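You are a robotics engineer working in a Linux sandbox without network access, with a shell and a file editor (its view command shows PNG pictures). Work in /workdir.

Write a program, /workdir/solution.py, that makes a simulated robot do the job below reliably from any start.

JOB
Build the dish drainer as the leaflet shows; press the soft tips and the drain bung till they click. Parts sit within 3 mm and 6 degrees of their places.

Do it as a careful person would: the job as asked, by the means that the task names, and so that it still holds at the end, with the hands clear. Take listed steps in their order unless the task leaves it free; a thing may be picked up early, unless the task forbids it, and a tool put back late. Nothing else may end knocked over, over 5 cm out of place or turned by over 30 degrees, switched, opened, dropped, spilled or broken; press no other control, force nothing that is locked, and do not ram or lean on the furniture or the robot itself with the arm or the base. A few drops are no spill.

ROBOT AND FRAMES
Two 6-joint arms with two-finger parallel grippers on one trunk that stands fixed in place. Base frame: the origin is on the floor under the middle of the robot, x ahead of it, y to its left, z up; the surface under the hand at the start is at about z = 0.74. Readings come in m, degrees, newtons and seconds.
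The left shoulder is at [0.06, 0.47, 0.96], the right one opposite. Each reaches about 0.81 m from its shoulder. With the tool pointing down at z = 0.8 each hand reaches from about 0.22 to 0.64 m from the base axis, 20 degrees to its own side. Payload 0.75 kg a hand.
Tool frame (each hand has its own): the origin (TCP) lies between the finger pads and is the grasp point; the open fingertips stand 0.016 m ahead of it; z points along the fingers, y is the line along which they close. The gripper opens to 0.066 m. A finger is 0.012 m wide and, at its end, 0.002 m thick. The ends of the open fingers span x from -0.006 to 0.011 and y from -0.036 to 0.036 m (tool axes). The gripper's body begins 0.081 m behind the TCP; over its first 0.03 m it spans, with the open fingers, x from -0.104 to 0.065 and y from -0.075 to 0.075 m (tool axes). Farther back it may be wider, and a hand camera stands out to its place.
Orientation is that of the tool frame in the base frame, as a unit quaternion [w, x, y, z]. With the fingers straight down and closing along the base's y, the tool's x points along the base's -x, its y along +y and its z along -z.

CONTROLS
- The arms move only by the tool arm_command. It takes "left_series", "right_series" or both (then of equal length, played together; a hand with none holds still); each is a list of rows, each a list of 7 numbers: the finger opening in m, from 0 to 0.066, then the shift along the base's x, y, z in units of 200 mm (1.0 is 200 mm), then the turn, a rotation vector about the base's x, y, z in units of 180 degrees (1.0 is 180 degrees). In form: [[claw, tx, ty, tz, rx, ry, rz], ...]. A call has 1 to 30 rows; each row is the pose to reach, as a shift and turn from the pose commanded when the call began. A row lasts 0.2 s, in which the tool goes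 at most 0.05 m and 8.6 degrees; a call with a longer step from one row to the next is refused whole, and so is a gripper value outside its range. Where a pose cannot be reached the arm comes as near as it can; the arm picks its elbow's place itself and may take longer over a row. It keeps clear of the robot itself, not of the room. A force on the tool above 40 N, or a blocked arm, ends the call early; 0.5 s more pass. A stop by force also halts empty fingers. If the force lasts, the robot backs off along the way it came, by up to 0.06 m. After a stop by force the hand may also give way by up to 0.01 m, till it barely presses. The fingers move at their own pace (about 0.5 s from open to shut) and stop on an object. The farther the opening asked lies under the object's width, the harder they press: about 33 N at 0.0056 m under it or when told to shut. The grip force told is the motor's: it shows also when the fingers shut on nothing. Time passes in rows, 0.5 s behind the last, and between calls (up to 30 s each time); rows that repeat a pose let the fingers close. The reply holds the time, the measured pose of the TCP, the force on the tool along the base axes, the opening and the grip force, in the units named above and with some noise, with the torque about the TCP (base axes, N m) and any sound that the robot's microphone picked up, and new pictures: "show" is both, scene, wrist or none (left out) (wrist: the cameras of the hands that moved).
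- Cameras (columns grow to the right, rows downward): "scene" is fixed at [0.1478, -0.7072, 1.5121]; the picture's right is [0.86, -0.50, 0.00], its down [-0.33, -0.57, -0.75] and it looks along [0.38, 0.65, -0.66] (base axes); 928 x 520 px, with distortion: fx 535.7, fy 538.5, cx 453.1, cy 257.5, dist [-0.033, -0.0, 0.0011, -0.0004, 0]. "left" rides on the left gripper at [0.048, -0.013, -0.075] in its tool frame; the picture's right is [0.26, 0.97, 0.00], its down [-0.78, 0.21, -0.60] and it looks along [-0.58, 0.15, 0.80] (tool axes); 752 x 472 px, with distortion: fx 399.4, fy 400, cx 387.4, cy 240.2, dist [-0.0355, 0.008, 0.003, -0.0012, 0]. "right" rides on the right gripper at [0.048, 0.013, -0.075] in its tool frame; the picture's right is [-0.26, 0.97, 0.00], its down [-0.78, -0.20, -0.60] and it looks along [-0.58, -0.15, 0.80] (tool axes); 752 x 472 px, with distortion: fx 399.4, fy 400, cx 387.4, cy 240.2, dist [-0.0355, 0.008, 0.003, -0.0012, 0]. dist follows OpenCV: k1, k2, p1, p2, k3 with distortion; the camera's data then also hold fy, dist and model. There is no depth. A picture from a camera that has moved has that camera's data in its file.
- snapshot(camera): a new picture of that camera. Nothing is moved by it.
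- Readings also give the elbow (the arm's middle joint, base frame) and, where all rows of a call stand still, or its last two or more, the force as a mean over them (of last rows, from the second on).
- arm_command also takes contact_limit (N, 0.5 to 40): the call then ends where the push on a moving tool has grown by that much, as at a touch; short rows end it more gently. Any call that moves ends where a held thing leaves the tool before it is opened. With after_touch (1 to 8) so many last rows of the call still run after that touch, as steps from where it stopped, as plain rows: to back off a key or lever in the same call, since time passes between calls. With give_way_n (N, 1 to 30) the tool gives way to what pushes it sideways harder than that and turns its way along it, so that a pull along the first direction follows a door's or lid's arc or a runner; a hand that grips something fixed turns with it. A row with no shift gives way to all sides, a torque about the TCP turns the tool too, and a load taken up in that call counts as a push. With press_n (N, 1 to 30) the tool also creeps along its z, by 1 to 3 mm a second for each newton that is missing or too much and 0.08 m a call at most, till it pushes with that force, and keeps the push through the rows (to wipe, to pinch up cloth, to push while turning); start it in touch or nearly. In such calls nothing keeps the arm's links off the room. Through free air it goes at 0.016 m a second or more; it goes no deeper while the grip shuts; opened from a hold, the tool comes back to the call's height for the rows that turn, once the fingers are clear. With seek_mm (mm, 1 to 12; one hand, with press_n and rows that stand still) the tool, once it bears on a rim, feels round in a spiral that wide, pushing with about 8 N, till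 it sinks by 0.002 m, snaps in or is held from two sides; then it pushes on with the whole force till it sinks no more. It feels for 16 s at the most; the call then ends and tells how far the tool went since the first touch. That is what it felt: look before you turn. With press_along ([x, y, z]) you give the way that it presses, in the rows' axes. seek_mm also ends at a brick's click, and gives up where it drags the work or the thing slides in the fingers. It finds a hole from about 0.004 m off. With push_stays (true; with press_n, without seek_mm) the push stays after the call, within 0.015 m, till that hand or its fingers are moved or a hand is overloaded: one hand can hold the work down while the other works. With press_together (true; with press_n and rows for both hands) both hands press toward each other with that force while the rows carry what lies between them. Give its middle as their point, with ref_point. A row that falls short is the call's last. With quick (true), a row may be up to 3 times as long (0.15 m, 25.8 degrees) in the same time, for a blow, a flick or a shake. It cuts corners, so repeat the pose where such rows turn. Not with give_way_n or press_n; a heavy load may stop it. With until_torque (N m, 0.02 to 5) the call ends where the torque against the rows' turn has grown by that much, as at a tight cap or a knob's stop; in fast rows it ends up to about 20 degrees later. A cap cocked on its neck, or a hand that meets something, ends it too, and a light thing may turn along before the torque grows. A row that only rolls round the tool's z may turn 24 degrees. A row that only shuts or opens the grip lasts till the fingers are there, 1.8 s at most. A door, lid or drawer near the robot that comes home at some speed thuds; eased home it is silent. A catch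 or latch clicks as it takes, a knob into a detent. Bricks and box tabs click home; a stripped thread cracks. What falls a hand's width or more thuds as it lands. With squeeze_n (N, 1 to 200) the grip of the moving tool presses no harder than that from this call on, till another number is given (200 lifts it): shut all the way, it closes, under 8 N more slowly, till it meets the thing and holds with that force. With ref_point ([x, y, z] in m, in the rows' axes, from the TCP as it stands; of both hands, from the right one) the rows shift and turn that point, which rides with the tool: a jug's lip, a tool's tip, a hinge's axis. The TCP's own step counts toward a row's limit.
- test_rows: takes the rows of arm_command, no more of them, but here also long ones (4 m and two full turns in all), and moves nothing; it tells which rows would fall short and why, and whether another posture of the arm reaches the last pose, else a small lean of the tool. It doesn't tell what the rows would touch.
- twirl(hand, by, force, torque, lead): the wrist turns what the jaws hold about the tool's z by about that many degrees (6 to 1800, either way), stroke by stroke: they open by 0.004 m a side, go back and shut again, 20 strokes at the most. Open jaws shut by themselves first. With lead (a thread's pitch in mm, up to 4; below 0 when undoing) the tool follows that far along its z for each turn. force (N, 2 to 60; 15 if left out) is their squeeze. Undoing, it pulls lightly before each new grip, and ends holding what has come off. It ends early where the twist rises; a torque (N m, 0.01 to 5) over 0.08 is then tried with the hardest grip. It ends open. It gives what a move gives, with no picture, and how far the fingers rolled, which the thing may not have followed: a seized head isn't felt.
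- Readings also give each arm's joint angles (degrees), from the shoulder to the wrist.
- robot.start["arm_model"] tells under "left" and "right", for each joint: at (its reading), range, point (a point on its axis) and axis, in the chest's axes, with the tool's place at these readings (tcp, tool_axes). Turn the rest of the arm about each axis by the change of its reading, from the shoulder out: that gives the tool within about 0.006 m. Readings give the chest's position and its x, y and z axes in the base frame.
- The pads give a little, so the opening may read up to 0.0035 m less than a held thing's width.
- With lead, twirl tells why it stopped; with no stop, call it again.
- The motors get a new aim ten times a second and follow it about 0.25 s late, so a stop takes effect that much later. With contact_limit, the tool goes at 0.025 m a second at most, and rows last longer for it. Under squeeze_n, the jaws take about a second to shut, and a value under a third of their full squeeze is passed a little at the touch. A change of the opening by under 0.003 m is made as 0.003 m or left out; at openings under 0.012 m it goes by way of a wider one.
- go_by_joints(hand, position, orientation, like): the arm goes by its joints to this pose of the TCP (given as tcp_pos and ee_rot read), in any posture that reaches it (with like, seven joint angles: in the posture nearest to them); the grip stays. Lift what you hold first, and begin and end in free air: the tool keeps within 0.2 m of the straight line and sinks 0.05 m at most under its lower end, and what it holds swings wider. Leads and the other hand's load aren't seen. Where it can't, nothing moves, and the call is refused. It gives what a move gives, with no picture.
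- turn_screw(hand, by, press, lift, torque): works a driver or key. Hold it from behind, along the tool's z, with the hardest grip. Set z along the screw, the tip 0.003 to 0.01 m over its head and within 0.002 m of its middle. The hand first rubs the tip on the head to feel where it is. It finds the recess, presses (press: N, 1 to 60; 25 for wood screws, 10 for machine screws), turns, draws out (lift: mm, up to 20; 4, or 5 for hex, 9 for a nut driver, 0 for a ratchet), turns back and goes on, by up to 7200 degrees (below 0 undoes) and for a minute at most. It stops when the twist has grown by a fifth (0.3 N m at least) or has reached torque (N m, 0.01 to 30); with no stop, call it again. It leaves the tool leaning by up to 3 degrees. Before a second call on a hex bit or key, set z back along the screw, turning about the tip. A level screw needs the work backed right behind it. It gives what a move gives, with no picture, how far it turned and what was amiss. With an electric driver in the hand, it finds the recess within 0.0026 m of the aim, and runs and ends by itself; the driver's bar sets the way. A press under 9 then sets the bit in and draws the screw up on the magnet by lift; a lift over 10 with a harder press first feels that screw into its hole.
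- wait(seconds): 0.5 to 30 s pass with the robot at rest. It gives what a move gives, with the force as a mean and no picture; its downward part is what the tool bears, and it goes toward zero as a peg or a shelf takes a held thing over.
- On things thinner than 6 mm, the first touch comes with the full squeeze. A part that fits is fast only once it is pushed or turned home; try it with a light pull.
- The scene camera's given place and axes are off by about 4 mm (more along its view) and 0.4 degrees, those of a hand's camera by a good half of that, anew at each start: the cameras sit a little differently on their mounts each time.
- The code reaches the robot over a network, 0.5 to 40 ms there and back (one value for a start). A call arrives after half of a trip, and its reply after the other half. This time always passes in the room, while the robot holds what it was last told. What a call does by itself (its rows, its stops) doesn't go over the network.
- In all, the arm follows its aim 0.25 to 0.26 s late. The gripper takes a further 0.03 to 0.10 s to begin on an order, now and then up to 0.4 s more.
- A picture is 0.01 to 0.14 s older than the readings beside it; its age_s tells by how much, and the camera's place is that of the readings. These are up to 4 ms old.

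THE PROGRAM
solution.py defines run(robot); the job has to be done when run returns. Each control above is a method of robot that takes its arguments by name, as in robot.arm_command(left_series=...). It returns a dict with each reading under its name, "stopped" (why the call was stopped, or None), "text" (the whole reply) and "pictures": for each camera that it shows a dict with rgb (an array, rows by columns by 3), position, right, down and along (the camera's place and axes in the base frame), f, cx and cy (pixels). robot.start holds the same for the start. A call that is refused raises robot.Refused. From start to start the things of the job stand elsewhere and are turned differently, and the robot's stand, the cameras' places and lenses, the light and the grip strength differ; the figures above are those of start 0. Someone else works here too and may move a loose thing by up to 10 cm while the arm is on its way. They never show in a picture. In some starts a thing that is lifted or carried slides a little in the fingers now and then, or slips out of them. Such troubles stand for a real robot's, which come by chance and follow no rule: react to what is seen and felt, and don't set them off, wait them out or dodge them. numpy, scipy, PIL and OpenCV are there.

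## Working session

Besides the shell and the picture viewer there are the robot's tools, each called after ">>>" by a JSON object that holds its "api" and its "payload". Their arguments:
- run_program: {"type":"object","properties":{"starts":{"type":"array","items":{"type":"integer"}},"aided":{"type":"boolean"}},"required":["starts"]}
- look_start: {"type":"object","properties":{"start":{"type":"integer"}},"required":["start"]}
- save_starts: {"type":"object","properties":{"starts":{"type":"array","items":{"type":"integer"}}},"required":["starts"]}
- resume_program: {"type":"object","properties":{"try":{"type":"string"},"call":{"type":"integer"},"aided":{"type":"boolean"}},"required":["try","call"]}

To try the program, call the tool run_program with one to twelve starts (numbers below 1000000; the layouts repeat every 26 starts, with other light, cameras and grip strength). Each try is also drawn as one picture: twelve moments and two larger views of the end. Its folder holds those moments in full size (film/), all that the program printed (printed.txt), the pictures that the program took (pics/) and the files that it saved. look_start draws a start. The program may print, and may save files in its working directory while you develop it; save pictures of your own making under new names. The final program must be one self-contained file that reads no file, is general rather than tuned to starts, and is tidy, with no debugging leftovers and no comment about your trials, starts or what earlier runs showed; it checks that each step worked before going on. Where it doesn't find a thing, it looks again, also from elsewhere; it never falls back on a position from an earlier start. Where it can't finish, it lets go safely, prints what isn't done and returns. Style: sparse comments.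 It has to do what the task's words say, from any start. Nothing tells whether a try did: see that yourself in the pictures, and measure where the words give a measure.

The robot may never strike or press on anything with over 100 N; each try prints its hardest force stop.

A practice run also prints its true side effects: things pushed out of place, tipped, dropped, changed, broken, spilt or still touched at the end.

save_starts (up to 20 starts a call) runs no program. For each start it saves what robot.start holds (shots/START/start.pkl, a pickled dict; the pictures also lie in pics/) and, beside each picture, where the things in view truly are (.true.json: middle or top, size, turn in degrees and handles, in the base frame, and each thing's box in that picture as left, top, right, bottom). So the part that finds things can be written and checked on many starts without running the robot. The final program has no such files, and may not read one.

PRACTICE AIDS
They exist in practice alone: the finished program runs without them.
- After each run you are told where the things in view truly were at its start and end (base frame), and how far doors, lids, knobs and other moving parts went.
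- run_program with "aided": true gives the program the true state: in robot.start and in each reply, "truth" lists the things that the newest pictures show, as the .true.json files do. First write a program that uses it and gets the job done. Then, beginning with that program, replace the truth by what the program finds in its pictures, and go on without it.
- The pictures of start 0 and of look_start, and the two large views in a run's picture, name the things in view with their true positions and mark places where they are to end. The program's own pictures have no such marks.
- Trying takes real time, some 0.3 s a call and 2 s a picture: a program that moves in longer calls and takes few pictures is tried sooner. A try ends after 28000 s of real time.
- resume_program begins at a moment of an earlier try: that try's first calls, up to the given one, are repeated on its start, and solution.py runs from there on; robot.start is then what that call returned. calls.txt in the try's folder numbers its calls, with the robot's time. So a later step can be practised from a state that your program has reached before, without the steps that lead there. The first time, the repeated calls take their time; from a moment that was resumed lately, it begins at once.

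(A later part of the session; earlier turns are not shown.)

View /workdir/v/a.png

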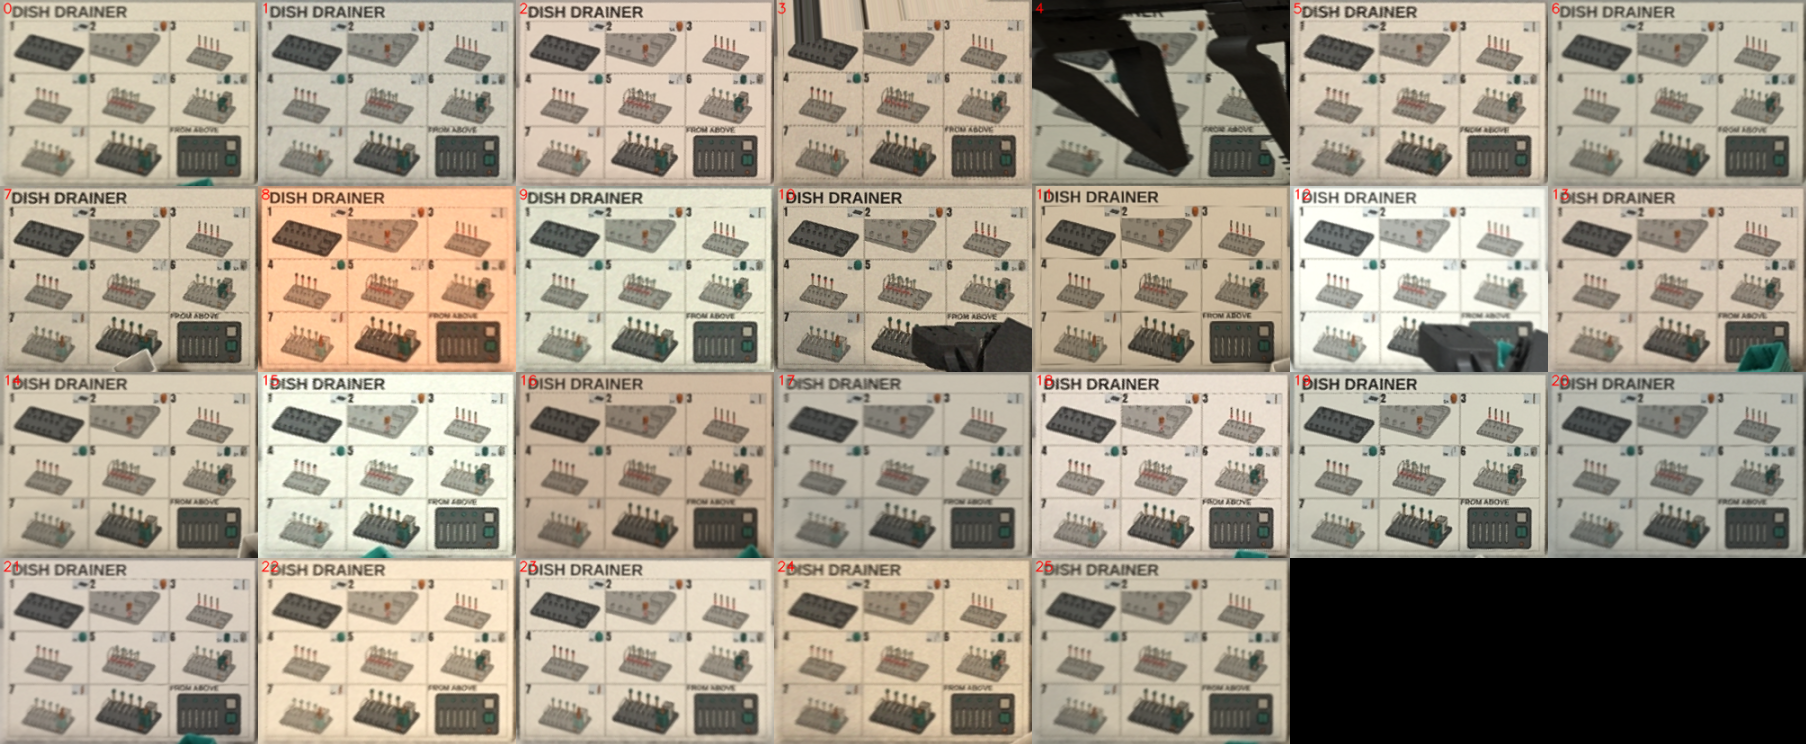

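```bash
cd /workdir && ls && wc -l src/* && cat mk.sh && cat dev.py && cat t.py
```

```text
G.pkl
__pycache__
cat.py
dev.py
hull.npy
mk.sh
old
pics
runs
shots
solution.py
src
start0
t.py
v
  116 src/a_base.py
  281 src/b_cam.py
  101 src/c_kit.py
  176 src/d_arm.py
  292 src/e_shape.py
   53 src/x_tour.py
   29 src/y_run.py
 1048 total
#!/bin/bash
cd /workdir; cat src/[a-w]_*.py $@ > solution.py
import os
os.environ['OMP_NUM_THREADS']=os.environ['OPENBLAS_NUM_THREADS']='1'
import pickle,glob,json,sys,time
def load(*fs,g=None):
    for f in fs: exec(compile(open(f).read(),f,'exec'),g if g is not None else globals())
load(*sorted(glob.glob('/workdir/src/[a-w]_*.py')))
cv2.setNumThreads(1)
np.set_printoptions(precision=2,suppress=True,linewidth=190)
def bgr(pic,gain=1.3,sc=1): return cv2.resize(cv2.convertScaleAbs(pic.rgb[:,:,::-1],alpha=gain),None,fx=sc,fy=sc,interpolation=cv2.INTER_CUBIC)
def draw(pic,E,im=None,gain=1.3,sc=1,col=None):
    if im is None: im=bgr(pic,gain,sc)
    if len(E)==0: return im
    uv,n,w=in_picture(pic,E); f,_,g,_=match(pic,E,3)
    for a,b,k in zip(uv,f,g):
        c=col or ((0,255,0) if k>0 and norm(a-b)<1.2 else (0,0,255))
        cv2.circle(im,tuple(np.round(((a+.5)*sc-.5)*16).astype(int)),10,c,-1,cv2.LINE_AA,4)
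    return im
def crop(im,pic,P,r,sc=1):
    u,v=np.round((pic.project(P)+.5)*sc).astype(int); r=int(r*sc); u=int(np.clip(u,0,im.shape[1])); v=int(np.clip(v,0,im.shape[0]))
    return np.pad(im,((r,r),(r,r),(0,0)))[v:v+2*r,u:u+2*r].copy()
def sheet(ims,cols,name='v/a.png',sc=1):
    ims=[cv2.resize(i,None,fx=sc,fy=sc,interpolation=cv2.INTER_AREA) if sc!=1 else i for i in ims]
    H=max(i.shape[0] for i in ims);W=max(i.shape[1] for i in ims)
    ims=[np.pad(i,((0,H-i.shape[0]),(0,W-i.shape[1]),(0,0))) for i in ims]
    while len(ims)%cols: ims.append(ims[0]*0)
    cv2.imwrite('/workdir/'+name,np.vstack([np.hstack(ims[i:i+cols]) for i in range(0,len(ims),cols)]))
def label(im,t,s=.5): im=np.ascontiguousarray(im); cv2.putText(im,str(t),(3,14),0,s,(0,0,255),1,cv2.LINE_AA); return im
def start(s): return pickle.load(open(f'/workdir/shots/{s}/start.pkl','rb'))
def kit_true(s): s%=26; return pose([.528+.05*(s in(14,18)),.003+.05*(s in(6,18,23)),.74])
def pics(run):
    out=[]
    for d in pickle.load(open(f'/workdir/runs/{run}/pics.pkl','rb')):
        p=Picture(d['data']); p.T=d['T']; p.__dict__.update({k:v for k,v in d.items() if k not in('data','w')}); p.widths=d['w']; out.append(p)
    return out
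def maskf(V):
    g={}; exec(open('/workdir/src/x_tour.py').read(),globals()) if 'BLADE' not in globals() else None
    for p in V:
        for s in(1,-1):
            for B in(BLADE,KNUCK): p.hide_robot(moved(p.hands[p.name],(B+[0,p.widths[p.name]/2,0])*[1,s,1]),8,0)
    return V
def overlay(V,shape,T,r=50,sc=3,gain=1.4,size=None):
    c=moved(T,shape.middle); out=[]
    for p in V:
        rr=size and shape.size*1.25*p.f[0]/p.local(c)[2]; s=size/2/rr if size else sc
        out.append(crop(draw(p,seen_edges(p,shape.edges,T),gain=gain,sc=s),p,c,rr or r,s))
    return out
def near(V,shape,T,n=4):
    c=moved(T,shape.middle); W=[p for p in V if p.shows(moved(T,shape.hull)).mean()>.85]
    return sorted(W,key=lambda p:norm(p.eye-c))[:n]
from dev import *
V=maskf(pics('010_start0')[:17]+pics('old0')); ims=[]
pr=spread(.01,20*DEG)
for sh,c,rad,st in((Tip(),(-.167,-.364,.01),.008,30),(Tip(),(-.131,-.269,.01),.008,30),(Bung(),(.14,.09,.02),.015,20),(Cup(True),(.131,-.254,.054),.015,10),(Cup(False),(.101,-.434,.048),.015,10),(Peg(),(.005,-.205,.012),0,0),(Hoop(),(-.01,.185,.012),0,0),(Divider(),(.13,.29,.012),0,0)):
    t=time.time()
    if rad:
        W=near(V,sh,pose(c)@sh.rests[0]); S=search(W,sh,pose(c)@np.concatenate([sh.yaws(r,st*DEG) for r in sh.rests[:1 if isinstance(sh,Cup) else 9]]),disc(rad,.002 if rad<.01 else .003),6)
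    else: S=[pose(c)]; W=near(V,sh,S[0]); pr=spread(.002,2*DEG)
    t1=time.time()-t; F=[Fit(W,sh.edges,T,pr) for T in S]; f=max(F,key=lambda f:f.support-f.missed)
    print(type(sh).__name__,len(W),moved(f.T,sh.middle)*1e3,f.T[:3,2],'%.1f'%np.degrees(np.arctan2(f.T[1,0],f.T[0,0])),[round(g.share,2) for g in F],'%.2f %.2f'%(t1,time.time()-t-t1))
    ims+=overlay(W[:3],sh,f.T,size=310)
sheet(ims,6)
```

```bash
cd /workdir && cat src/a_base.py src/b_cam.py
```

```text
"""Builds the dish drainer. Places are in the kit's frame: the origin lies on the table under the tray's middle."""
import numpy as np
import cv2
from numpy.linalg import norm
from scipy.spatial.transform import Rotation

MM, DEG = 1e-3, np.pi / 180
EX, EY, EZ = np.eye(3)


class Trouble(Exception):
    """A step did not work out."""


# ---------------------------------------------------------------- geometry (poses are 4 x 4 matrices)

def unit(v):
    v = np.asarray(v, float)
    return v / (norm(v, axis=-1, keepdims=True) + 1e-12)


def angle(a, b):
    return np.arccos(np.clip((unit(a) * unit(b)).sum(-1), -1, 1))


def wrap(a):
    return (a + np.pi) % (2 * np.pi) - np.pi


def about(axis, a):
    a = np.asarray(a, float)
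    i, j = (axis + 1) % 3, (axis + 2) % 3
    R = np.zeros(a.shape + (3, 3))
    R[..., axis, axis] = 1
    R[..., i, i] = R[..., j, j] = np.cos(a)
    R[..., j, i] = np.sin(a)
    R[..., i, j] = -R[..., j, i]
    return R


def rot_x(a):
    return about(0, a)


def rot_y(a):
    return about(1, a)


def rot_z(a):
    return about(2, a)


def turn(v):
    return cv2.Rodrigues(np.asarray(v, float))[0]


def turn_of(R):
    return Rotation.from_matrix(R).as_rotvec()


def nearest_rotation(M):
    U, _, V = np.linalg.svd(M)
    return U @ V


def axes(z, y):
    """Rotation with this z axis and a y axis as near as can be to the given one."""
    z = unit(z)
    x = unit(np.cross(y, z))
    return np.stack(np.broadcast_arrays(x, np.cross(z, x), z), -1)


def pose(p=(0, 0, 0), R=np.eye(3)):
    p = np.asarray(p, float)
    T = np.zeros(np.broadcast_shapes(p.shape[:-1], R.shape[:-2]) + (4, 4))
    T[..., :3, :3], T[..., :3, 3], T[..., 3, 3] = R, p, 1
    return T


def inverse(T):
    R = np.swapaxes(T[..., :3, :3], -1, -2)
    return pose(-(R @ T[..., :3, 3:])[..., 0], R)


def moved(T, P):
    """The points P carried by the pose or poses T."""
    P = np.asarray(P, float)
    if P.ndim == 1:
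        return T[..., :3, :3] @ P + T[..., :3, 3]
    return P @ np.swapaxes(T[..., :3, :3], -1, -2) + T[..., None, :3, 3]


def offset(A, B):
    """Shift and turn that take pose B to pose A."""
    return np.r_[A[:3, 3] - B[:3, 3], turn_of(A[:3, :3] @ B[:3, :3].T)]


def nudged(T, x):
    return pose(T[:3, 3] + x[:3], turn(x[3:]) @ T[:3, :3])


def raised(T, height):
    return pose(np.multiply.outer(height, EZ)) @ T


def spread(shift, turning):
    """Information matrix of a pose that is known to so many metres and radians."""
    return np.diag(1 / np.r_[np.broadcast_to(shift, 3), np.broadcast_to(turning, 3)] ** 2.)


def corners(low, high):
    return np.array([[x, y, z] for x in (low[0], high[0]) for y in (low[1], high[1]) for z in (low[2], high[2])], float)


def grid(*values):
    return [a.ravel() for a in np.meshgrid(*values, indexing='ij')]


# ---------------------------------------------------------------- pictures and edge fitting

GREY, WHITE, YELLOW, TEAL, ORANGE, LIT, ANY = range(7)
MIXES = [(.34, .4, .26), (0, .2, .8), (.8, .5, -1.3), (-1, .6, .4), (1, -.4, -.6)]


class Picture:
    """A picture with its lens, its camera's pose T (right, down, along) and the depth of what hides the view."""

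    def __init__(self, data):
        self.rgb = np.asarray(data['rgb'])
        self.h, self.w = self.rgb.shape[:2]
        self.f = np.array([data['f'], data.get('fy', data['f'])], float)
        self.c = np.array([data['cx'], data['cy']], float)
        self.dist = np.array(data.get('dist', np.zeros(5)), float)
        self.T = pose(data['position'], nearest_rotation(np.array([data['right'], data['down'], data['along']], float).T))
        self.robot = np.full((self.h, self.w), 9, np.float32)
        self.front = self.robot
        self.layers = {}

    @property
    def eye(self):
        return self.T[:3, 3]

    def layer(self, kind):
        """Log brightness or a log colour ratio, so that contrast does not depend on the light."""
        if not self.layers:
            self.layers['log'] = np.log(cv2.GaussianBlur(self.rgb.astype(np.float32), (0, 0), .7) + 10)
        if kind == LIT and kind not in self.layers:
            grey = np.exp(self.layer(GREY))
            self.layers[kind] = np.clip(grey / np.percentile(grey[::4, ::4], 80), .4, .75).astype(np.float32) * 2
        if kind == ANY and kind not in self.layers:
            self.layers[kind] = np.dstack([self.layer(GREY), self.layer(YELLOW)])
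        if kind not in self.layers:
            self.layers[kind] = cv2.transform(self.layers['log'], np.array([MIXES[kind]], np.float32))
        return self.layers[kind]

    def lens(self, X):
        z = np.maximum(X[..., 2], 1e-3)
        x, y = X[..., 0] / z, X[..., 1] / z
        k1, k2, p1, p2, k3 = self.dist
        r2 = np.minimum(x * x + y * y, 2.5)
        g = 1 + r2 * (k1 + r2 * (k2 + r2 * k3))
        xc, yc = np.clip(x, -1.6, 1.6), np.clip(y, -1.6, 1.6)
        u = x * g + 2 * p1 * xc * yc + p2 * (r2 + 2 * xc * xc)
        v = y * g + 2 * p2 * xc * yc + p1 * (r2 + 2 * yc * yc)
        return np.stack([u, v], -1) * self.f + self.c

    def local(self, P):
        return (np.asarray(P) - self.eye) @ self.T[:3, :3]

    def project(self, P):
        return self.lens(self.local(P))

    def ray(self, uv):
        uv = np.asarray(uv, float)
        n = cv2.undistortPoints(((uv - self.c) / self.f).reshape(-1, 1, 2), np.eye(3), self.dist).reshape(uv.shape)
        return unit(np.concatenate([n, np.ones(uv.shape[:-1] + (1,))], -1) @ self.T[:3, :3].T)

    def on_plane(self, uv, z):
        d = self.ray(uv)
        return self.eye + d * ((z - self.eye[2]) / np.minimum(d[..., 2], -1e-3))[..., None]

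    def open_at(self, uv, depth, border=3):
        ok = (depth > .015) & (uv >= border).all(-1) & (uv < np.array([self.w, self.h]) - 1 - border).all(-1)
        ij = np.where(ok[..., None], np.round(uv), 0).astype(int)
        return ok & (self.front[ij[..., 1], ij[..., 0]] > depth)

    def shows(self, P, border=3):
        X = self.local(P)
        return self.open_at(self.lens(X), X[..., 2], border)

    def sample(self, image, uv):
        flat = uv.astype(np.float32).reshape(-1, uv.shape[-2], 2)
        out = [cv2.remap(image, b, None, cv2.INTER_LINEAR, borderMode=cv2.BORDER_REPLICATE)
               for b in np.array_split(flat, len(flat) // 30000 + 1)]
        return np.concatenate(out).reshape(uv.shape[:-1] + image.shape[2:])

    def outline(self, P, grow=0):
        """Mask of a convex solid."""
        mask = np.zeros((self.h, self.w), np.uint8)
        X = self.local(P)
        ahead = X[:, 2] > .008
        if ahead.any():
            a, b = X[ahead][:, None], X[~ahead][None]
            cut = a + (b - a) * ((a[..., 2] - .008) / (a[..., 2] - b[..., 2]))[..., None]
            X = np.vstack([X[ahead], cut.reshape(-1, 3)])
            hull = cv2.convexHull((X[:, :2] / X[:, 2:]).astype(np.float32))[:, 0]
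            rim = (hull[:, None] + (np.roll(hull, -1, 0) - hull)[:, None] * np.linspace(0, 1, 8)[:, None]).reshape(-1, 2)
            poly = np.clip(self.lens(np.c_[rim, np.ones(len(rim))]), -9000, 9000).round().astype(np.int32)
            cv2.fillPoly(mask, [poly], 1)
            if grow:
                cv2.polylines(mask, [poly], True, 1, 2 * grow)
        return mask > 0

    def hide_robot(self, P, grow, depth=None):
        mask = self.outline(P, grow)
        depth = self.local(P.mean(0))[2] if depth is None else depth
        self.robot[mask] = np.minimum(self.robot[mask], depth)

    def hide(self, balls):
        """From now on these balls (x, y, z, radius) and the robot hide what lies behind them."""
        X = self.local(balls[:, :3])
        uv = self.lens(X)
        size = balls[:, 3] * self.f[0] * norm(X, axis=1) / np.maximum(X[:, 2], .02) ** 2 + 2
        near = (X[:, 2] > .02) & (np.abs(uv - self.c) < self.c + 30 + size[:, None]).all(1)
        front = np.full_like(self.robot, 9)
        for i in sorted(np.nonzero(near)[0], key=lambda i: -X[i, 2]):
            cv2.circle(front, (round(uv[i, 0]), round(uv[i, 1])), round(size[i]), X[i, 2] + .002, -1)
        self.front = np.minimum(front, self.robot)


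# An edge set has one row for each point: place (3), tangent (3), outward (3), layer, sign, weight, length.
# The sign is +1 where the layer grows outward, -1 where it falls and 0 where it may do either.

def edges(P, T, O, kind, sign, weight, length):
    P = np.atleast_2d(P)
    E = np.empty((len(P), 13))
    E[:, :3], E[:, 3:6], E[:, 6:9] = P, T, O
    E[:, 9], E[:, 10], E[:, 11], E[:, 12] = kind, sign, weight, length
    return E


def line(a, b, outward, kind, sign, weight=1., step=.004):
    a, b = np.asarray(a, float), np.asarray(b, float)
    n = max(2, int(norm(b - a) / step))
    return edges(a + (b - a) * ((np.arange(n) + .5) / n)[:, None], unit(b - a), outward, kind, sign, weight, norm(b - a) / n)


def rings(C, r, kind, sign, weight=1., n=16):
    """Level circles about one or more middles."""
    a = np.tile((np.arange(n) + .5) * 2 * np.pi / n, len(np.atleast_2d(C)))
    O = np.c_[np.cos(a), np.sin(a), 0 * a]
    return edges(np.repeat(np.atleast_2d(C), n, 0) + O * r, np.c_[-O[:, 1], O[:, 0], 0 * a], O, kind, sign, weight, 2 * np.pi * r / n)


def rod(P, T, r, eye, kind, sign, weight, length):
    """Both outlines of a round rod that runs through the points P along T."""
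    D = eye - P
    D = D - T * (D * T).sum(-1, keepdims=True)
    s = np.minimum(r / norm(D, axis=1), .9)[:, None]
    D = unit(D)
    side = np.cross(T, D) * np.sqrt(1 - s * s)
    return np.vstack([edges(P + o * r, T, o, kind, sign, weight, length) for o in (D * s + side, D * s - side)])


def facing(E, eye):
    """How squarely the outward side of each edge point faces the eye."""
    return (E[:, 6:9] * unit(eye - E[:, :3])).sum(1)


def placed(E, T):
    E = E.copy()
    E[:, :9] = (E[:, :9].reshape(-1, 3) @ T[:3, :3].T).reshape(-1, 9)
    E[:, :3] += T[:3, 3]
    return E


def in_picture(pic, E):
    """Pixel, outward normal and weight of each edge point."""
    uv, along, out = pic.project(np.stack([E[:, :3], E[:, :3] + E[:, 3:6] * 1e-4, E[:, :3] + E[:, 6:9] * 1e-4]))
    t = (along - uv) * 1e4
    size = norm(t, axis=1) + 1e-9
    n = np.c_[t[:, 1], -t[:, 0]] / size[:, None]
    n *= np.where((n * (out - uv)).sum(1) < 0, -1, 1)[:, None]
    return uv, n, E[:, 11] * np.minimum(1, size * E[:, 12] / 5)


def match(pic, E, reach, floor=.012):
    """For each edge point the nearest strong edge of its sign: pixel, normal, weight (0 if none), full weight."""
    uv, n, w = in_picture(pic, E)
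    steps = np.arange(-reach - 1, reach + 1.01, .5)
    t = np.c_[-n[:, 1], n[:, 0]]
    at = uv[:, None, None] + n[:, None, None] * steps[:, None] + t[:, None, None] * np.array([-1., 0, 1])[:, None, None]
    g = np.zeros((len(E), len(steps) - 2))
    for kind in np.unique(E[:, 9]):
        own = E[:, 9] == kind
        profile = pic.sample(pic.layer(int(kind)), at[own]).mean(1)
        rise = profile[:, 2:] - profile[:, :-2]
        g[own] = norm(rise, axis=2) if kind == ANY else rise
    g = np.where(E[:, 10:11] == 0, np.abs(g), g * E[:, 10:11])
    mid, s = g[:, 1:-1], steps[2:-2]
    peak = (mid >= g[:, :-2]) & (mid > g[:, 2:]) & (mid > floor)
    score = np.where(peak, np.sqrt(np.abs(mid)) * np.exp(-.5 * (s / (.6 * reach)) ** 2), 0)
    rows, k = np.arange(len(E)), score.argmax(1)
    a, b, c = g[rows, k], g[rows, k + 1], g[rows, k + 2]
    d = s[k] + .25 * (a - c) / np.minimum(a - 2 * b + c, -1e-9) * peak[rows, k]
    found = uv + n * d[:, None]
    good = peak[rows, k] * pic.open_at(found, pic.local(E[:, :3])[:, 2], 1) * np.clip(b / (4 * floor), 0, 1)
    return found, n, w * good, w


def seen_edges(pic, shape, T):
    E = placed(shape(moved(inverse(T), pic.eye)), T)
    return E[pic.shows(E[:, :3])]


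class Fit:
    """Pose T of a shape, fitted to the edges in some pictures. The guess counts with the information prior."""

    def __init__(self, pics, shape, guess, prior, reaches=(8, 5, 3, 2), start=None, floor=.012):
        T = guess if start is None else start
        self.info, self.share, self.support, self.missed = np.zeros((6, 6)), 0., 0., 0.
        for reach in reaches:
            sets = [(pic, seen_edges(pic, shape, T)) for pic in pics]
            found = [(pic, moved(inverse(T), E[:, :3])) + match(pic, E, reach, floor) for pic, E in sets if len(E)]
            if not found:
                break
            for _ in range(3):
                H, g, hit, total = np.zeros((6, 6)), np.zeros(6), 0., 1e-9
                for pic, local, uv, n, w, full in found:
                    P = moved(T, local)
                    at = pic.project(P + np.eye(4, 3, -1)[:, None] * 1e-5)
                    r = ((uv - at[0]) * n).sum(1)
                    S = ((at[1:] - at[0]) * n).sum(2).T * 1e5
                    J = np.c_[S, np.cross(P - T[:3, 3], S)]
                    k = w / (1 + (r / (.25 * reach)) ** 2)
                    H += J.T @ (J * k[:, None])
                    g += J.T @ (k * r)
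                    hit += (w * (np.abs(r) < 1.2)).sum()
                    total += full.sum()
                T = nudged(T, np.linalg.solve(H + prior, g - prior @ offset(T, guess)))
            self.info, self.support, self.share, self.missed = H, hit, hit / total, total - hit
        self.T, self.off = T, offset(T, guess)
        self.cov = np.linalg.inv(self.info + prior)


def fit_camera(pic, E, prior, reaches, start=None, floor=.012):
    """Fits the camera's pose to edges whose places are known; the picture is left as it was."""
    T = pic.T
    own = placed(E, inverse(T))
    fit = Fit([pic], lambda eye: own, T, prior, reaches, None if start is None else T @ inverse(start) @ T, floor)
    fit.T = T @ inverse(fit.T) @ T
    return fit


def slopes(pic, kind, blur=1.6):
    """Gradient of a layer, with strong and weak edges made much alike."""
    if ('slope', kind, blur) not in pic.layers:
        soft = cv2.GaussianBlur(pic.layer(kind), (0, 0), blur)
        gx, gy = cv2.Sobel(soft, -1, 1, 0, scale=1 / 8), cv2.Sobel(soft, -1, 0, 1, scale=1 / 8)
        if kind == ANY:
            second = np.less(*np.dsplit(gx * gx + gy * gy, 2))[..., 0]
            gx, gy = np.where(second, gx[..., 1], gx[..., 0]), np.where(second, gy[..., 1], gy[..., 0])
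        size = np.sqrt((.032 / blur) ** 2 + gx * gx + gy * gy)
        pic.layers['slope', kind, blur] = np.dstack([gx / size, gy / size])
    return pic.layers['slope', kind, blur]


def thinned(w, count):
    """About so many indices, drawn evenly by the weights w."""
    return np.nonzero(np.diff(np.floor(np.cumsum(np.r_[0, w]) * min(1., count / (w.sum() + 1e-9)))))[0]


def search_picture(pic, E, span, rolls=(0.,), keep=1, step=3):
    """Best shifts (pixels) and rolls about the picture's middle for laying the edge set on the picture."""
    uv, n, w = in_picture(pic, E)
    pick = thinned(w, 350)
    if len(pick) < 8:
        return []
    uv, n, E = uv[pick], n[pick], E[pick]
    du, dv = grid(*[np.arange(-span, span + 1, step)] * 2)
    pad = span + 60
    scores = np.zeros((len(rolls), len(du)))
    for kind in np.unique(E[:, 9]):
        G = np.pad(slopes(pic, int(kind)) * (pic.robot > 0)[..., None], ((pad, pad), (pad, pad), (0, 0)))
        own = E[:, 9] == kind
        for i, roll in enumerate(rolls):
            M = rot_z(roll)[:2, :2]
            at = np.round((uv[own] - pic.c) @ M.T + pic.c).astype(int) + pad
            dot = (G[at[:, 1:] + dv, at[:, :1] + du] * (n[own] @ M.T)[:, None]).sum(2)
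            dot = np.maximum(np.where(E[own, 10:11] == 0, np.abs(dot), dot * E[own, 10:11]), 0)
            scores[i] += (dot * dot * dot).sum(0)
    out = []
    for _ in range(keep):
        i, k = np.unravel_index(scores.argmax(), scores.shape)
        out.append((np.array([du[k], dv[k]], float), rolls[i]))
        scores[:, np.hypot(du - du[k], dv - dv[k]) < 3 * step] = 0
    return out
```

```bash
cd /workdir && cat src/c_kit.py src/d_arm.py
```

```text
# ---------------------------------------------------------------- the tray and its board

TABLE = .74
BOARD, FLOOR, RIM = .012, .019, .0307
BOARD_LOW, BOARD_HIGH = np.array([-.1194, -.399]), np.array([.1995, .399])
TRAY_HALF = np.array([.0962, .1511])
PEG_SOCKETS = np.array([(68, 120 - 52 * k, 38.4) for k in range(4)]) * MM
HOOP_SOCKETS = np.array([(x, 125 - 32 * k, 34.4) for k in range(6) for x in (-67, 23)]) * MM
DRAIN = np.array([-77, -108, 24.9]) * MM
CUP_SEATS = {'teal': np.array([-.018, -.108, FLOOR]), 'white': np.array([.052, -.108, FLOOR])}
PEG_HOLDERS = np.array([(5, -205 - 50 * k, 28.2) for k in range(4)]) * MM
HOOP_HOLDERS = np.array([(x, 185 + 36 * k, 26.3) for k in range(6) for x in (-55, 35)]) * MM
BUNG_HOLDER = np.array([125, 200, 19.1]) * MM
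SIDES = np.array([EX, EY, -EX, -EY])


def rounded(half, r, z, step=.006):
    """Points and outward normals of a rectangle with round corners."""
    P, O = [], []
    for k, o in enumerate(SIDES):
        a = np.pi / 2 * (k + np.arange(.125, 1, .25))
        arc = np.c_[np.cos(a), np.sin(a), 0 * a]
        inner = np.r_[half - r, 0]
        t = SIDES[(k + 1) % 4]
        length = abs(t @ inner)
        straight = o * (abs(o @ inner) + r) + np.outer(np.linspace(-length, length, int(2 * length / step) + 2), t)
        P += [straight, (o + t) * inner + arc * r]
        O += [np.tile(o, (len(straight), 1)), arc]
    return np.vstack(P) + EZ * z, np.vstack(O)


def socket_edges(tops, r, eye, hole, chamfer):
    inside = rings(tops - EZ * chamfer, hole, GREY, 1, n=12)
    D = eye - inside[:, :3]
    at_top = inside[:, 6:9] * hole + D * chamfer / D[:, 2:]
    heights = np.outer(np.linspace(.15, .85, 4), EZ) * (FLOOR - tops[0, 2])
    wall = rod((tops[:, None] + heights).reshape(-1, 3), EZ, r, eye, GREY, 1, .6, .003)
    foot = rings(tops * [1, 1, 0] + EZ * FLOOR, r, GREY, 1, .4)
    return [rings(tops, r, GREY, -1), inside[norm(at_top, axis=1) <= hole + .8 * chamfer + 1e-6], wall, foot[facing(foot, eye) > .12]]


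def rail_edges(eye):
    out = []
    for seat in CUP_SEATS.values():
        for o in SIDES:
            t = np.cross(EZ, o)
            for d, face, top in ((.02665, -o, .0085), (.0305, o, .0111)):
                P = seat + o * d + np.outer(np.linspace(-.017, .017, 8), t)
                seen = (eye - P) @ face / (eye - P)[:, 2] > .2
                out.append(edges(P + EZ * top, t, EZ, GREY, 1, .7, .005)[seen])
                if not (abs(P[0, 0] - .017) < .006 and face @ o > 0):
                    out.append(edges(P, t, face, GREY, 1, .7, .005)[seen])
    return out


def kit_edges(eye):
    """Edges of all that is fixed on the board."""
    out = socket_edges(PEG_SOCKETS, .00894, eye, .00488, .0016) + socket_edges(HOOP_SOCKETS, .0069, eye, .0029, .0016)
    out += socket_edges(DRAIN[None], .0104, eye, .0059, 0) + rail_edges(eye)
    P, O = rounded(TRAY_HALF, .0128, RIM)
    rim = edges(P, np.cross(EZ, O), O, GREY, 1, 1, .005)
    P, O = rounded(TRAY_HALF + [.0025, 0], .0174, BOARD)
    foot = edges(P, np.cross(EZ, O), O, GREY, 1, .5, .005)
    out += [rim[facing(rim, eye) < .1], foot[facing(foot, eye) > .4]]
    C = corners(np.r_[BOARD_LOW, 0], np.r_[BOARD_HIGH, 0])[[4, 6, 2, 0, 4]]
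    for a, b, o in zip(C, C[1:], SIDES):
        out.append(line(a + (b - a) * .02, b - (b - a) * .02, o, YELLOW, -1, .5, .008))
        out[-1][:, 2] = 0 if (eye - a) @ o > 0 else BOARD
    for tops, r, limit in ((HOOP_HOLDERS, .00706, -.6), (PEG_HOLDERS, .00914, -.5), (BUNG_HOLDER, .01, -1)):
        E = rings(tops, r, WHITE, -1)
        out.append(E[facing(E, eye) > limit])
    return np.vstack(out + [rings(BUNG_HOLDER, .006, WHITE, 1)])


def find_kit(pic):
    """Pose of the kit in the robot's frame, from the dark tray on its pale board, or None."""
    cell = .004
    xs, ys = np.arange(.1, 1., cell), np.arange(-.75, .75, cell)
    P = np.stack(np.meshgrid(xs, ys, [TABLE + .018], indexing='ij'), -1)[:, :, 0]
    uv, seen = pic.project(P), pic.shows(P)
    grey, yellow = (pic.sample(pic.layer(kind), uv) for kind in (GREY, YELLOW))
    if seen.sum() < 1000:
        return None
    dark = np.clip((np.percentile(grey[seen], 80) - grey - .35) / .3, 0, 1) * seen
    wood = np.clip((yellow - np.percentile(yellow[seen], 30) - .1) / .15, 0, 1) * (1 - dark) * seen
    x, y = np.meshgrid(np.arange(-62, 63) * cell, np.arange(-115, 116) * cell, indexing='ij')
    found = []
    for yaw in np.arange(-24, 25, 3) * DEG:
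        own = np.stack([x, y], -1) @ rot_z(yaw)[:2, :2]
        tray = (np.abs(own) < TRAY_HALF).all(-1)
        board = ((own > BOARD_LOW) & (own < BOARD_HIGH)).all(-1)
        score = sum(cv2.filter2D(a.astype(np.float32), -1, b.astype(np.float32), borderType=cv2.BORDER_CONSTANT)
                    for a, b in ((dark, tray * 1. - .3 * (board & ~tray)), (wood, board * 1.5 - tray * 3. - .5)))
        i, j = np.unravel_index(score.argmax(), score.shape)
        found.append((score[i, j], pose([xs[i], ys[j], TABLE], rot_z(yaw))))
    found.sort(key=lambda f: -f[0])
    prior = spread([.02, .02, .004], np.array([.4, .4, 3]) * DEG)
    best = max((Fit([pic], kit_edges, T, prior, (12, 8, 5, 3, 2)) for _, T in found[:2]), key=lambda f: f.support)
    return best.T if best.share > .3 and best.support > 60 else None


# ---------------------------------------------------------------- arms

UPPER_ARM, FOREARM, WRIST = np.array([.05955, 0, .3]), .3, .1997
LOW, HIGH = np.array([-170, -95, 24, -165, 15, -168]) * DEG, np.array([170, 68.5, 165, 165, 122, 168]) * DEG
STIFFNESS = np.array([43, 265, 227, 10, 37, 10.])
SAG = np.array([0, .147, .095, 1., .25, 0]) * DEG
SLACK, SLACK_PER_LOAD = np.array([.17, .45, .1, .13, .19, .13]) * DEG, np.array([0, .078, .1, 0, 0, 0]) * DEG
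WIDE = .066


def frames(q):
    """The hand's pose and each joint's place and axis, in the shoulder's frame."""
    R, turned = np.eye(3), []
    for joint, axis in enumerate((2, 1, 1, 2, 1, 2)):
        R = R @ about(axis, q[..., joint])
        turned.append(R)
    elbow = turned[1] @ UPPER_ARM
    wrist = elbow + turned[2][..., 2] * FOREARM
    return (pose(wrist + R[..., 2] * WRIST, R), np.stack([0 * elbow, 0 * elbow, elbow, wrist, wrist, wrist], -2),
            np.stack([M[..., axis] for M, axis in zip(turned, (2, 1, 1, 2, 1, 2))], -2))


def joints_for(T):
    """Joint angles, elbow up, for hand poses in the shoulder's frame; NaN where they are out of reach."""
    wrist = T[..., :3, 3] - T[..., :3, 2] * WRIST
    r, upper, bend = np.hypot(wrist[..., 0], wrist[..., 1]), norm(UPPER_ARM), np.arctan2(UPPER_ARM[0], UPPER_ARM[2])
    c = (r * r + wrist[..., 2] ** 2 - upper ** 2 - FOREARM ** 2) / (2 * upper * FOREARM)
    b = np.where(np.abs(c) < 1, np.arccos(np.clip(c, -1, 1)), np.nan)
    q1 = np.arctan2(wrist[..., 1], wrist[..., 0])
    q2 = np.arctan2(r, wrist[..., 2]) - np.arctan2(FOREARM * np.sin(b), upper + FOREARM * c) - bend
    M = np.swapaxes(rot_z(q1) @ rot_y(q2 + b + bend), -1, -2) @ T[..., :3, :3]
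    return np.stack([q1, q2, b + bend, np.arctan2(M[..., 1, 2], M[..., 0, 2]), np.arccos(np.clip(M[..., 2, 2], -1, 1)),
                     np.arctan2(M[..., 2, 1], -M[..., 2, 0])], -1)


def leeway(q):
    """How far the joints are from their nearest limit; negative where they are past it or out of reach."""
    return np.nan_to_num(np.minimum(q - LOW, HIGH - q).min(-1), nan=-1.)


def jacobian(q):
    T, places, spindles = frames(q)
    return np.vstack([np.cross(spindles, T[:3, 3] - places).T, spindles.T])


def loads(q):
    """Torque of the arm's own weight on each joint."""
    T, places, spindles = frames(q)
    elbow, wrist = places[..., 2, :], places[..., 3, :]
    torque = 0
    for middle, mass, joints in ((elbow / 2, 1., 2), ((elbow + wrist) / 2, 1.2, 3), (wrist + T[..., :3, 2] * .09, .9, 5)):
        torque = torque - 9.81 * mass * np.cross(spindles, middle[..., None, :] - places)[..., 2] * (np.arange(6) < joints)
    return torque


def aims_for(q, move):
    """What the soft joints must be told so that they arrive at q by this move."""
    load = loads(q)
    slack = SLACK + SLACK_PER_LOAD * np.abs(load)
    return q - SAG * load + slack * np.clip(move / (.06 * DEG), -1, 1)


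def finger_edges(width):
    out = []
    for s in (1, -1):
        def at(*v):
            return (np.array(v) * MM + EY * width / 2) * [1, s, 1]
        for a, b, outward in ((at(8.39, 2.07, 16.68), at(19.04, 24.74, -36), [1, s, 1]),
                              (at(-1.58, 0, 16.68), at(-21.34, 5.44, -40), [-1, -.3 * s, 0])):
            out.append(line(a + (b - a) * .03, a + (b - a) * .8, outward, LIT, 1, step=.0012))
        out.append(line(at(-.6, 0, 16.68), at(7.4, 0, 16.68), [0, -s, .3], LIT, 1, step=.0006))
    return np.vstack(out)


class Arm:
    """One arm. Its true base, joint zeros and camera mount are worked out from what its camera sees."""

    def __init__(self, robot, name):
        self.robot, self.name, self.side = robot, name, 1 if name == 'left' else -1
        s = self.side
        self.shoulder = np.add(robot.start['chest position'], robot.start['arm_model'][name]['point'][1])
        self.nominal = pose([.0477, -.0126 * s, -.0748], nearest_rotation(
            np.array([[.256 * s, -.7757, -.5769], [.9667, .2053 * s, .1529 * s], [0, -.5968, .8024]])))
        self.mount, self.zero, self.base = self.nominal, np.zeros(6), None
        self.errors, self.sightings, self.finger_fit = np.zeros(18), [], None
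        self.prior = np.diag(1 / np.r_[[.012] * 3, np.array([.7, .7, .7, .8, .8, .8, 2.2, 2.2, 2.2]) * DEG,
                                       [.002] * 3, [.25 * DEG] * 3] ** 2)
        self.cov = np.linalg.inv(self.prior)
        self.opening, self.held, self.grip = WIDE, None, None
        self.read(robot.start)
        self.aim, self.synced = aims_for(self.q, 0), False

    def read(self, reply):
        told = np.array(reply[self.name + '_joint angles'])[[0, 1, 3, 4, 5, 6]] * DEG
        q = told * [-self.side, 1, 1, -self.side, 1, -self.side]
        R = Rotation.from_quat(np.roll(reply[self.name + '_ee_rot'], -1)).as_matrix()
        miss = offset(pose(reply[self.name + '_tcp_pos'] - self.shoulder, R), frames(q)[0])
        w = np.repeat([1 / 1e-4, 1 / 1.5e-3], 3)
        self.q = q + np.linalg.lstsq(np.vstack([jacobian(q) * w[:, None], np.eye(6) / 8e-4]), np.r_[miss * w, np.zeros(6)], rcond=None)[0]
        self.width = reply[self.name + '_width']
        self.force = np.array(reply.get(self.name + '_mean force', reply[self.name + '_wrist_force']))

    def hand(self, q=None):
        return self.base @ frames((self.q if q is None else q) + self.zero)[0]

    def solve(self, T):
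        return joints_for(inverse(self.base) @ T) - self.zero

    def place(self, kit):
        self.base = self.rough_base = inverse(kit) @ pose(self.shoulder)

    def camera(self, q):
        """The camera's pose and how it moves with the 18 errors."""
        T, places, spindles = frames(q + self.zero)
        T, places, spindles = self.base @ T, moved(self.base, places), spindles @ self.base[:3, :3].T
        C = T @ self.mount
        places, spindles = np.vstack([np.tile(self.base[:3, 3], (3, 1)), places]), np.vstack([np.eye(3), spindles])
        J = np.zeros((6, 18))
        J[:3, :3], J[:3, 3:12], J[3:, 3:12] = np.eye(3), np.cross(spindles, C[:3, 3] - places).T, spindles.T
        J[:3, 12:15] = J[3:, 15:] = T[:3, :3]
        return C, J

    def calibrate(self):
        """Fits the errors to the sightings so far; those near in time and posture count most."""
        self.sightings = self.sightings[:8] + self.sightings[8:][-22:]
        for _ in range(2 if len(self.sightings) > 8 else 4):
            H, g = self.prior.copy(), -self.prior @ self.errors
            if self.finger_fit:
                W = softened(self.finger_fit.info, .15 * MM, .08 * DEG)
                H[12:, 12:] += W
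                g[12:] += W @ offset(self.finger_fit.T, self.mount)
            for age, (q, T, info) in enumerate(self.sightings[::-1]):
                C, J = self.camera(q)
                doubt = .12 + min(.4, norm(q - self.sightings[-1][0])) + .012 * age
                W, r = softened(info, doubt * MM, .17 * doubt * DEG), offset(T, C)
                W = W / (1 + r @ W @ r / 40) if len(self.sightings) > 4 else W
                H += J.T @ W @ J
                g += J.T @ W @ r
            self.cov = np.linalg.inv(H)
            self.errors = self.errors + self.cov @ g
            self.base, self.zero = nudged(self.rough_base, self.errors[:6]), self.errors[6:12]
            self.mount = nudged(self.nominal, self.errors[12:])

    def fit_fingers(self, pic):
        kept, pic.T = pic.T, self.nominal
        fit = fit_camera(pic, finger_edges(self.width), spread(.002, .22 * DEG), (30, 24, 16, 10, 6, 4, 3, 2), self.mount, .06)
        pic.T = kept
        if fit.share > .45 and (not self.finger_fit or fit.support > self.finger_fit.support):
            self.finger_fit = fit
            self.calibrate()

    def send(self, aims, **options):
        """Plays joint aims, one for each row."""
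        start = frames(self.aim)[0]
        rows = [np.r_[self.opening, offset(T, start) / np.repeat([.2, np.pi], 3)].tolist() for T in frames(np.array(aims))[0]]
        reply = self.robot.arm_command(**{self.name + '_series': rows}, **options)
        self.read(reply)
        self.aim = aims[-1]
        if reply['stopped']:
            self.aim, self.synced = aims_for(self.q, 0), False
        return reply

    def sync(self):
        """Tells the arm a pose outright, so that it is known what later rows count from."""
        aim = aims_for(self.q, 0)
        T = frames(aim)[0]
        self.read(self.robot.go_by_joints(hand=self.name, position=(T[:3, 3] + self.shoulder).tolist(),
                                          orientation=np.roll(Rotation.from_matrix(T[:3, :3]).as_quat(), 1).tolist()))
        self.aim, self.synced = aim, True


def softened(info, shift, turning):
    """The information that is left when a pose has this much further doubt."""
    return np.linalg.inv(np.linalg.inv(info + np.eye(6)) + np.diag(np.repeat([shift, turning], 3) ** 2))
```

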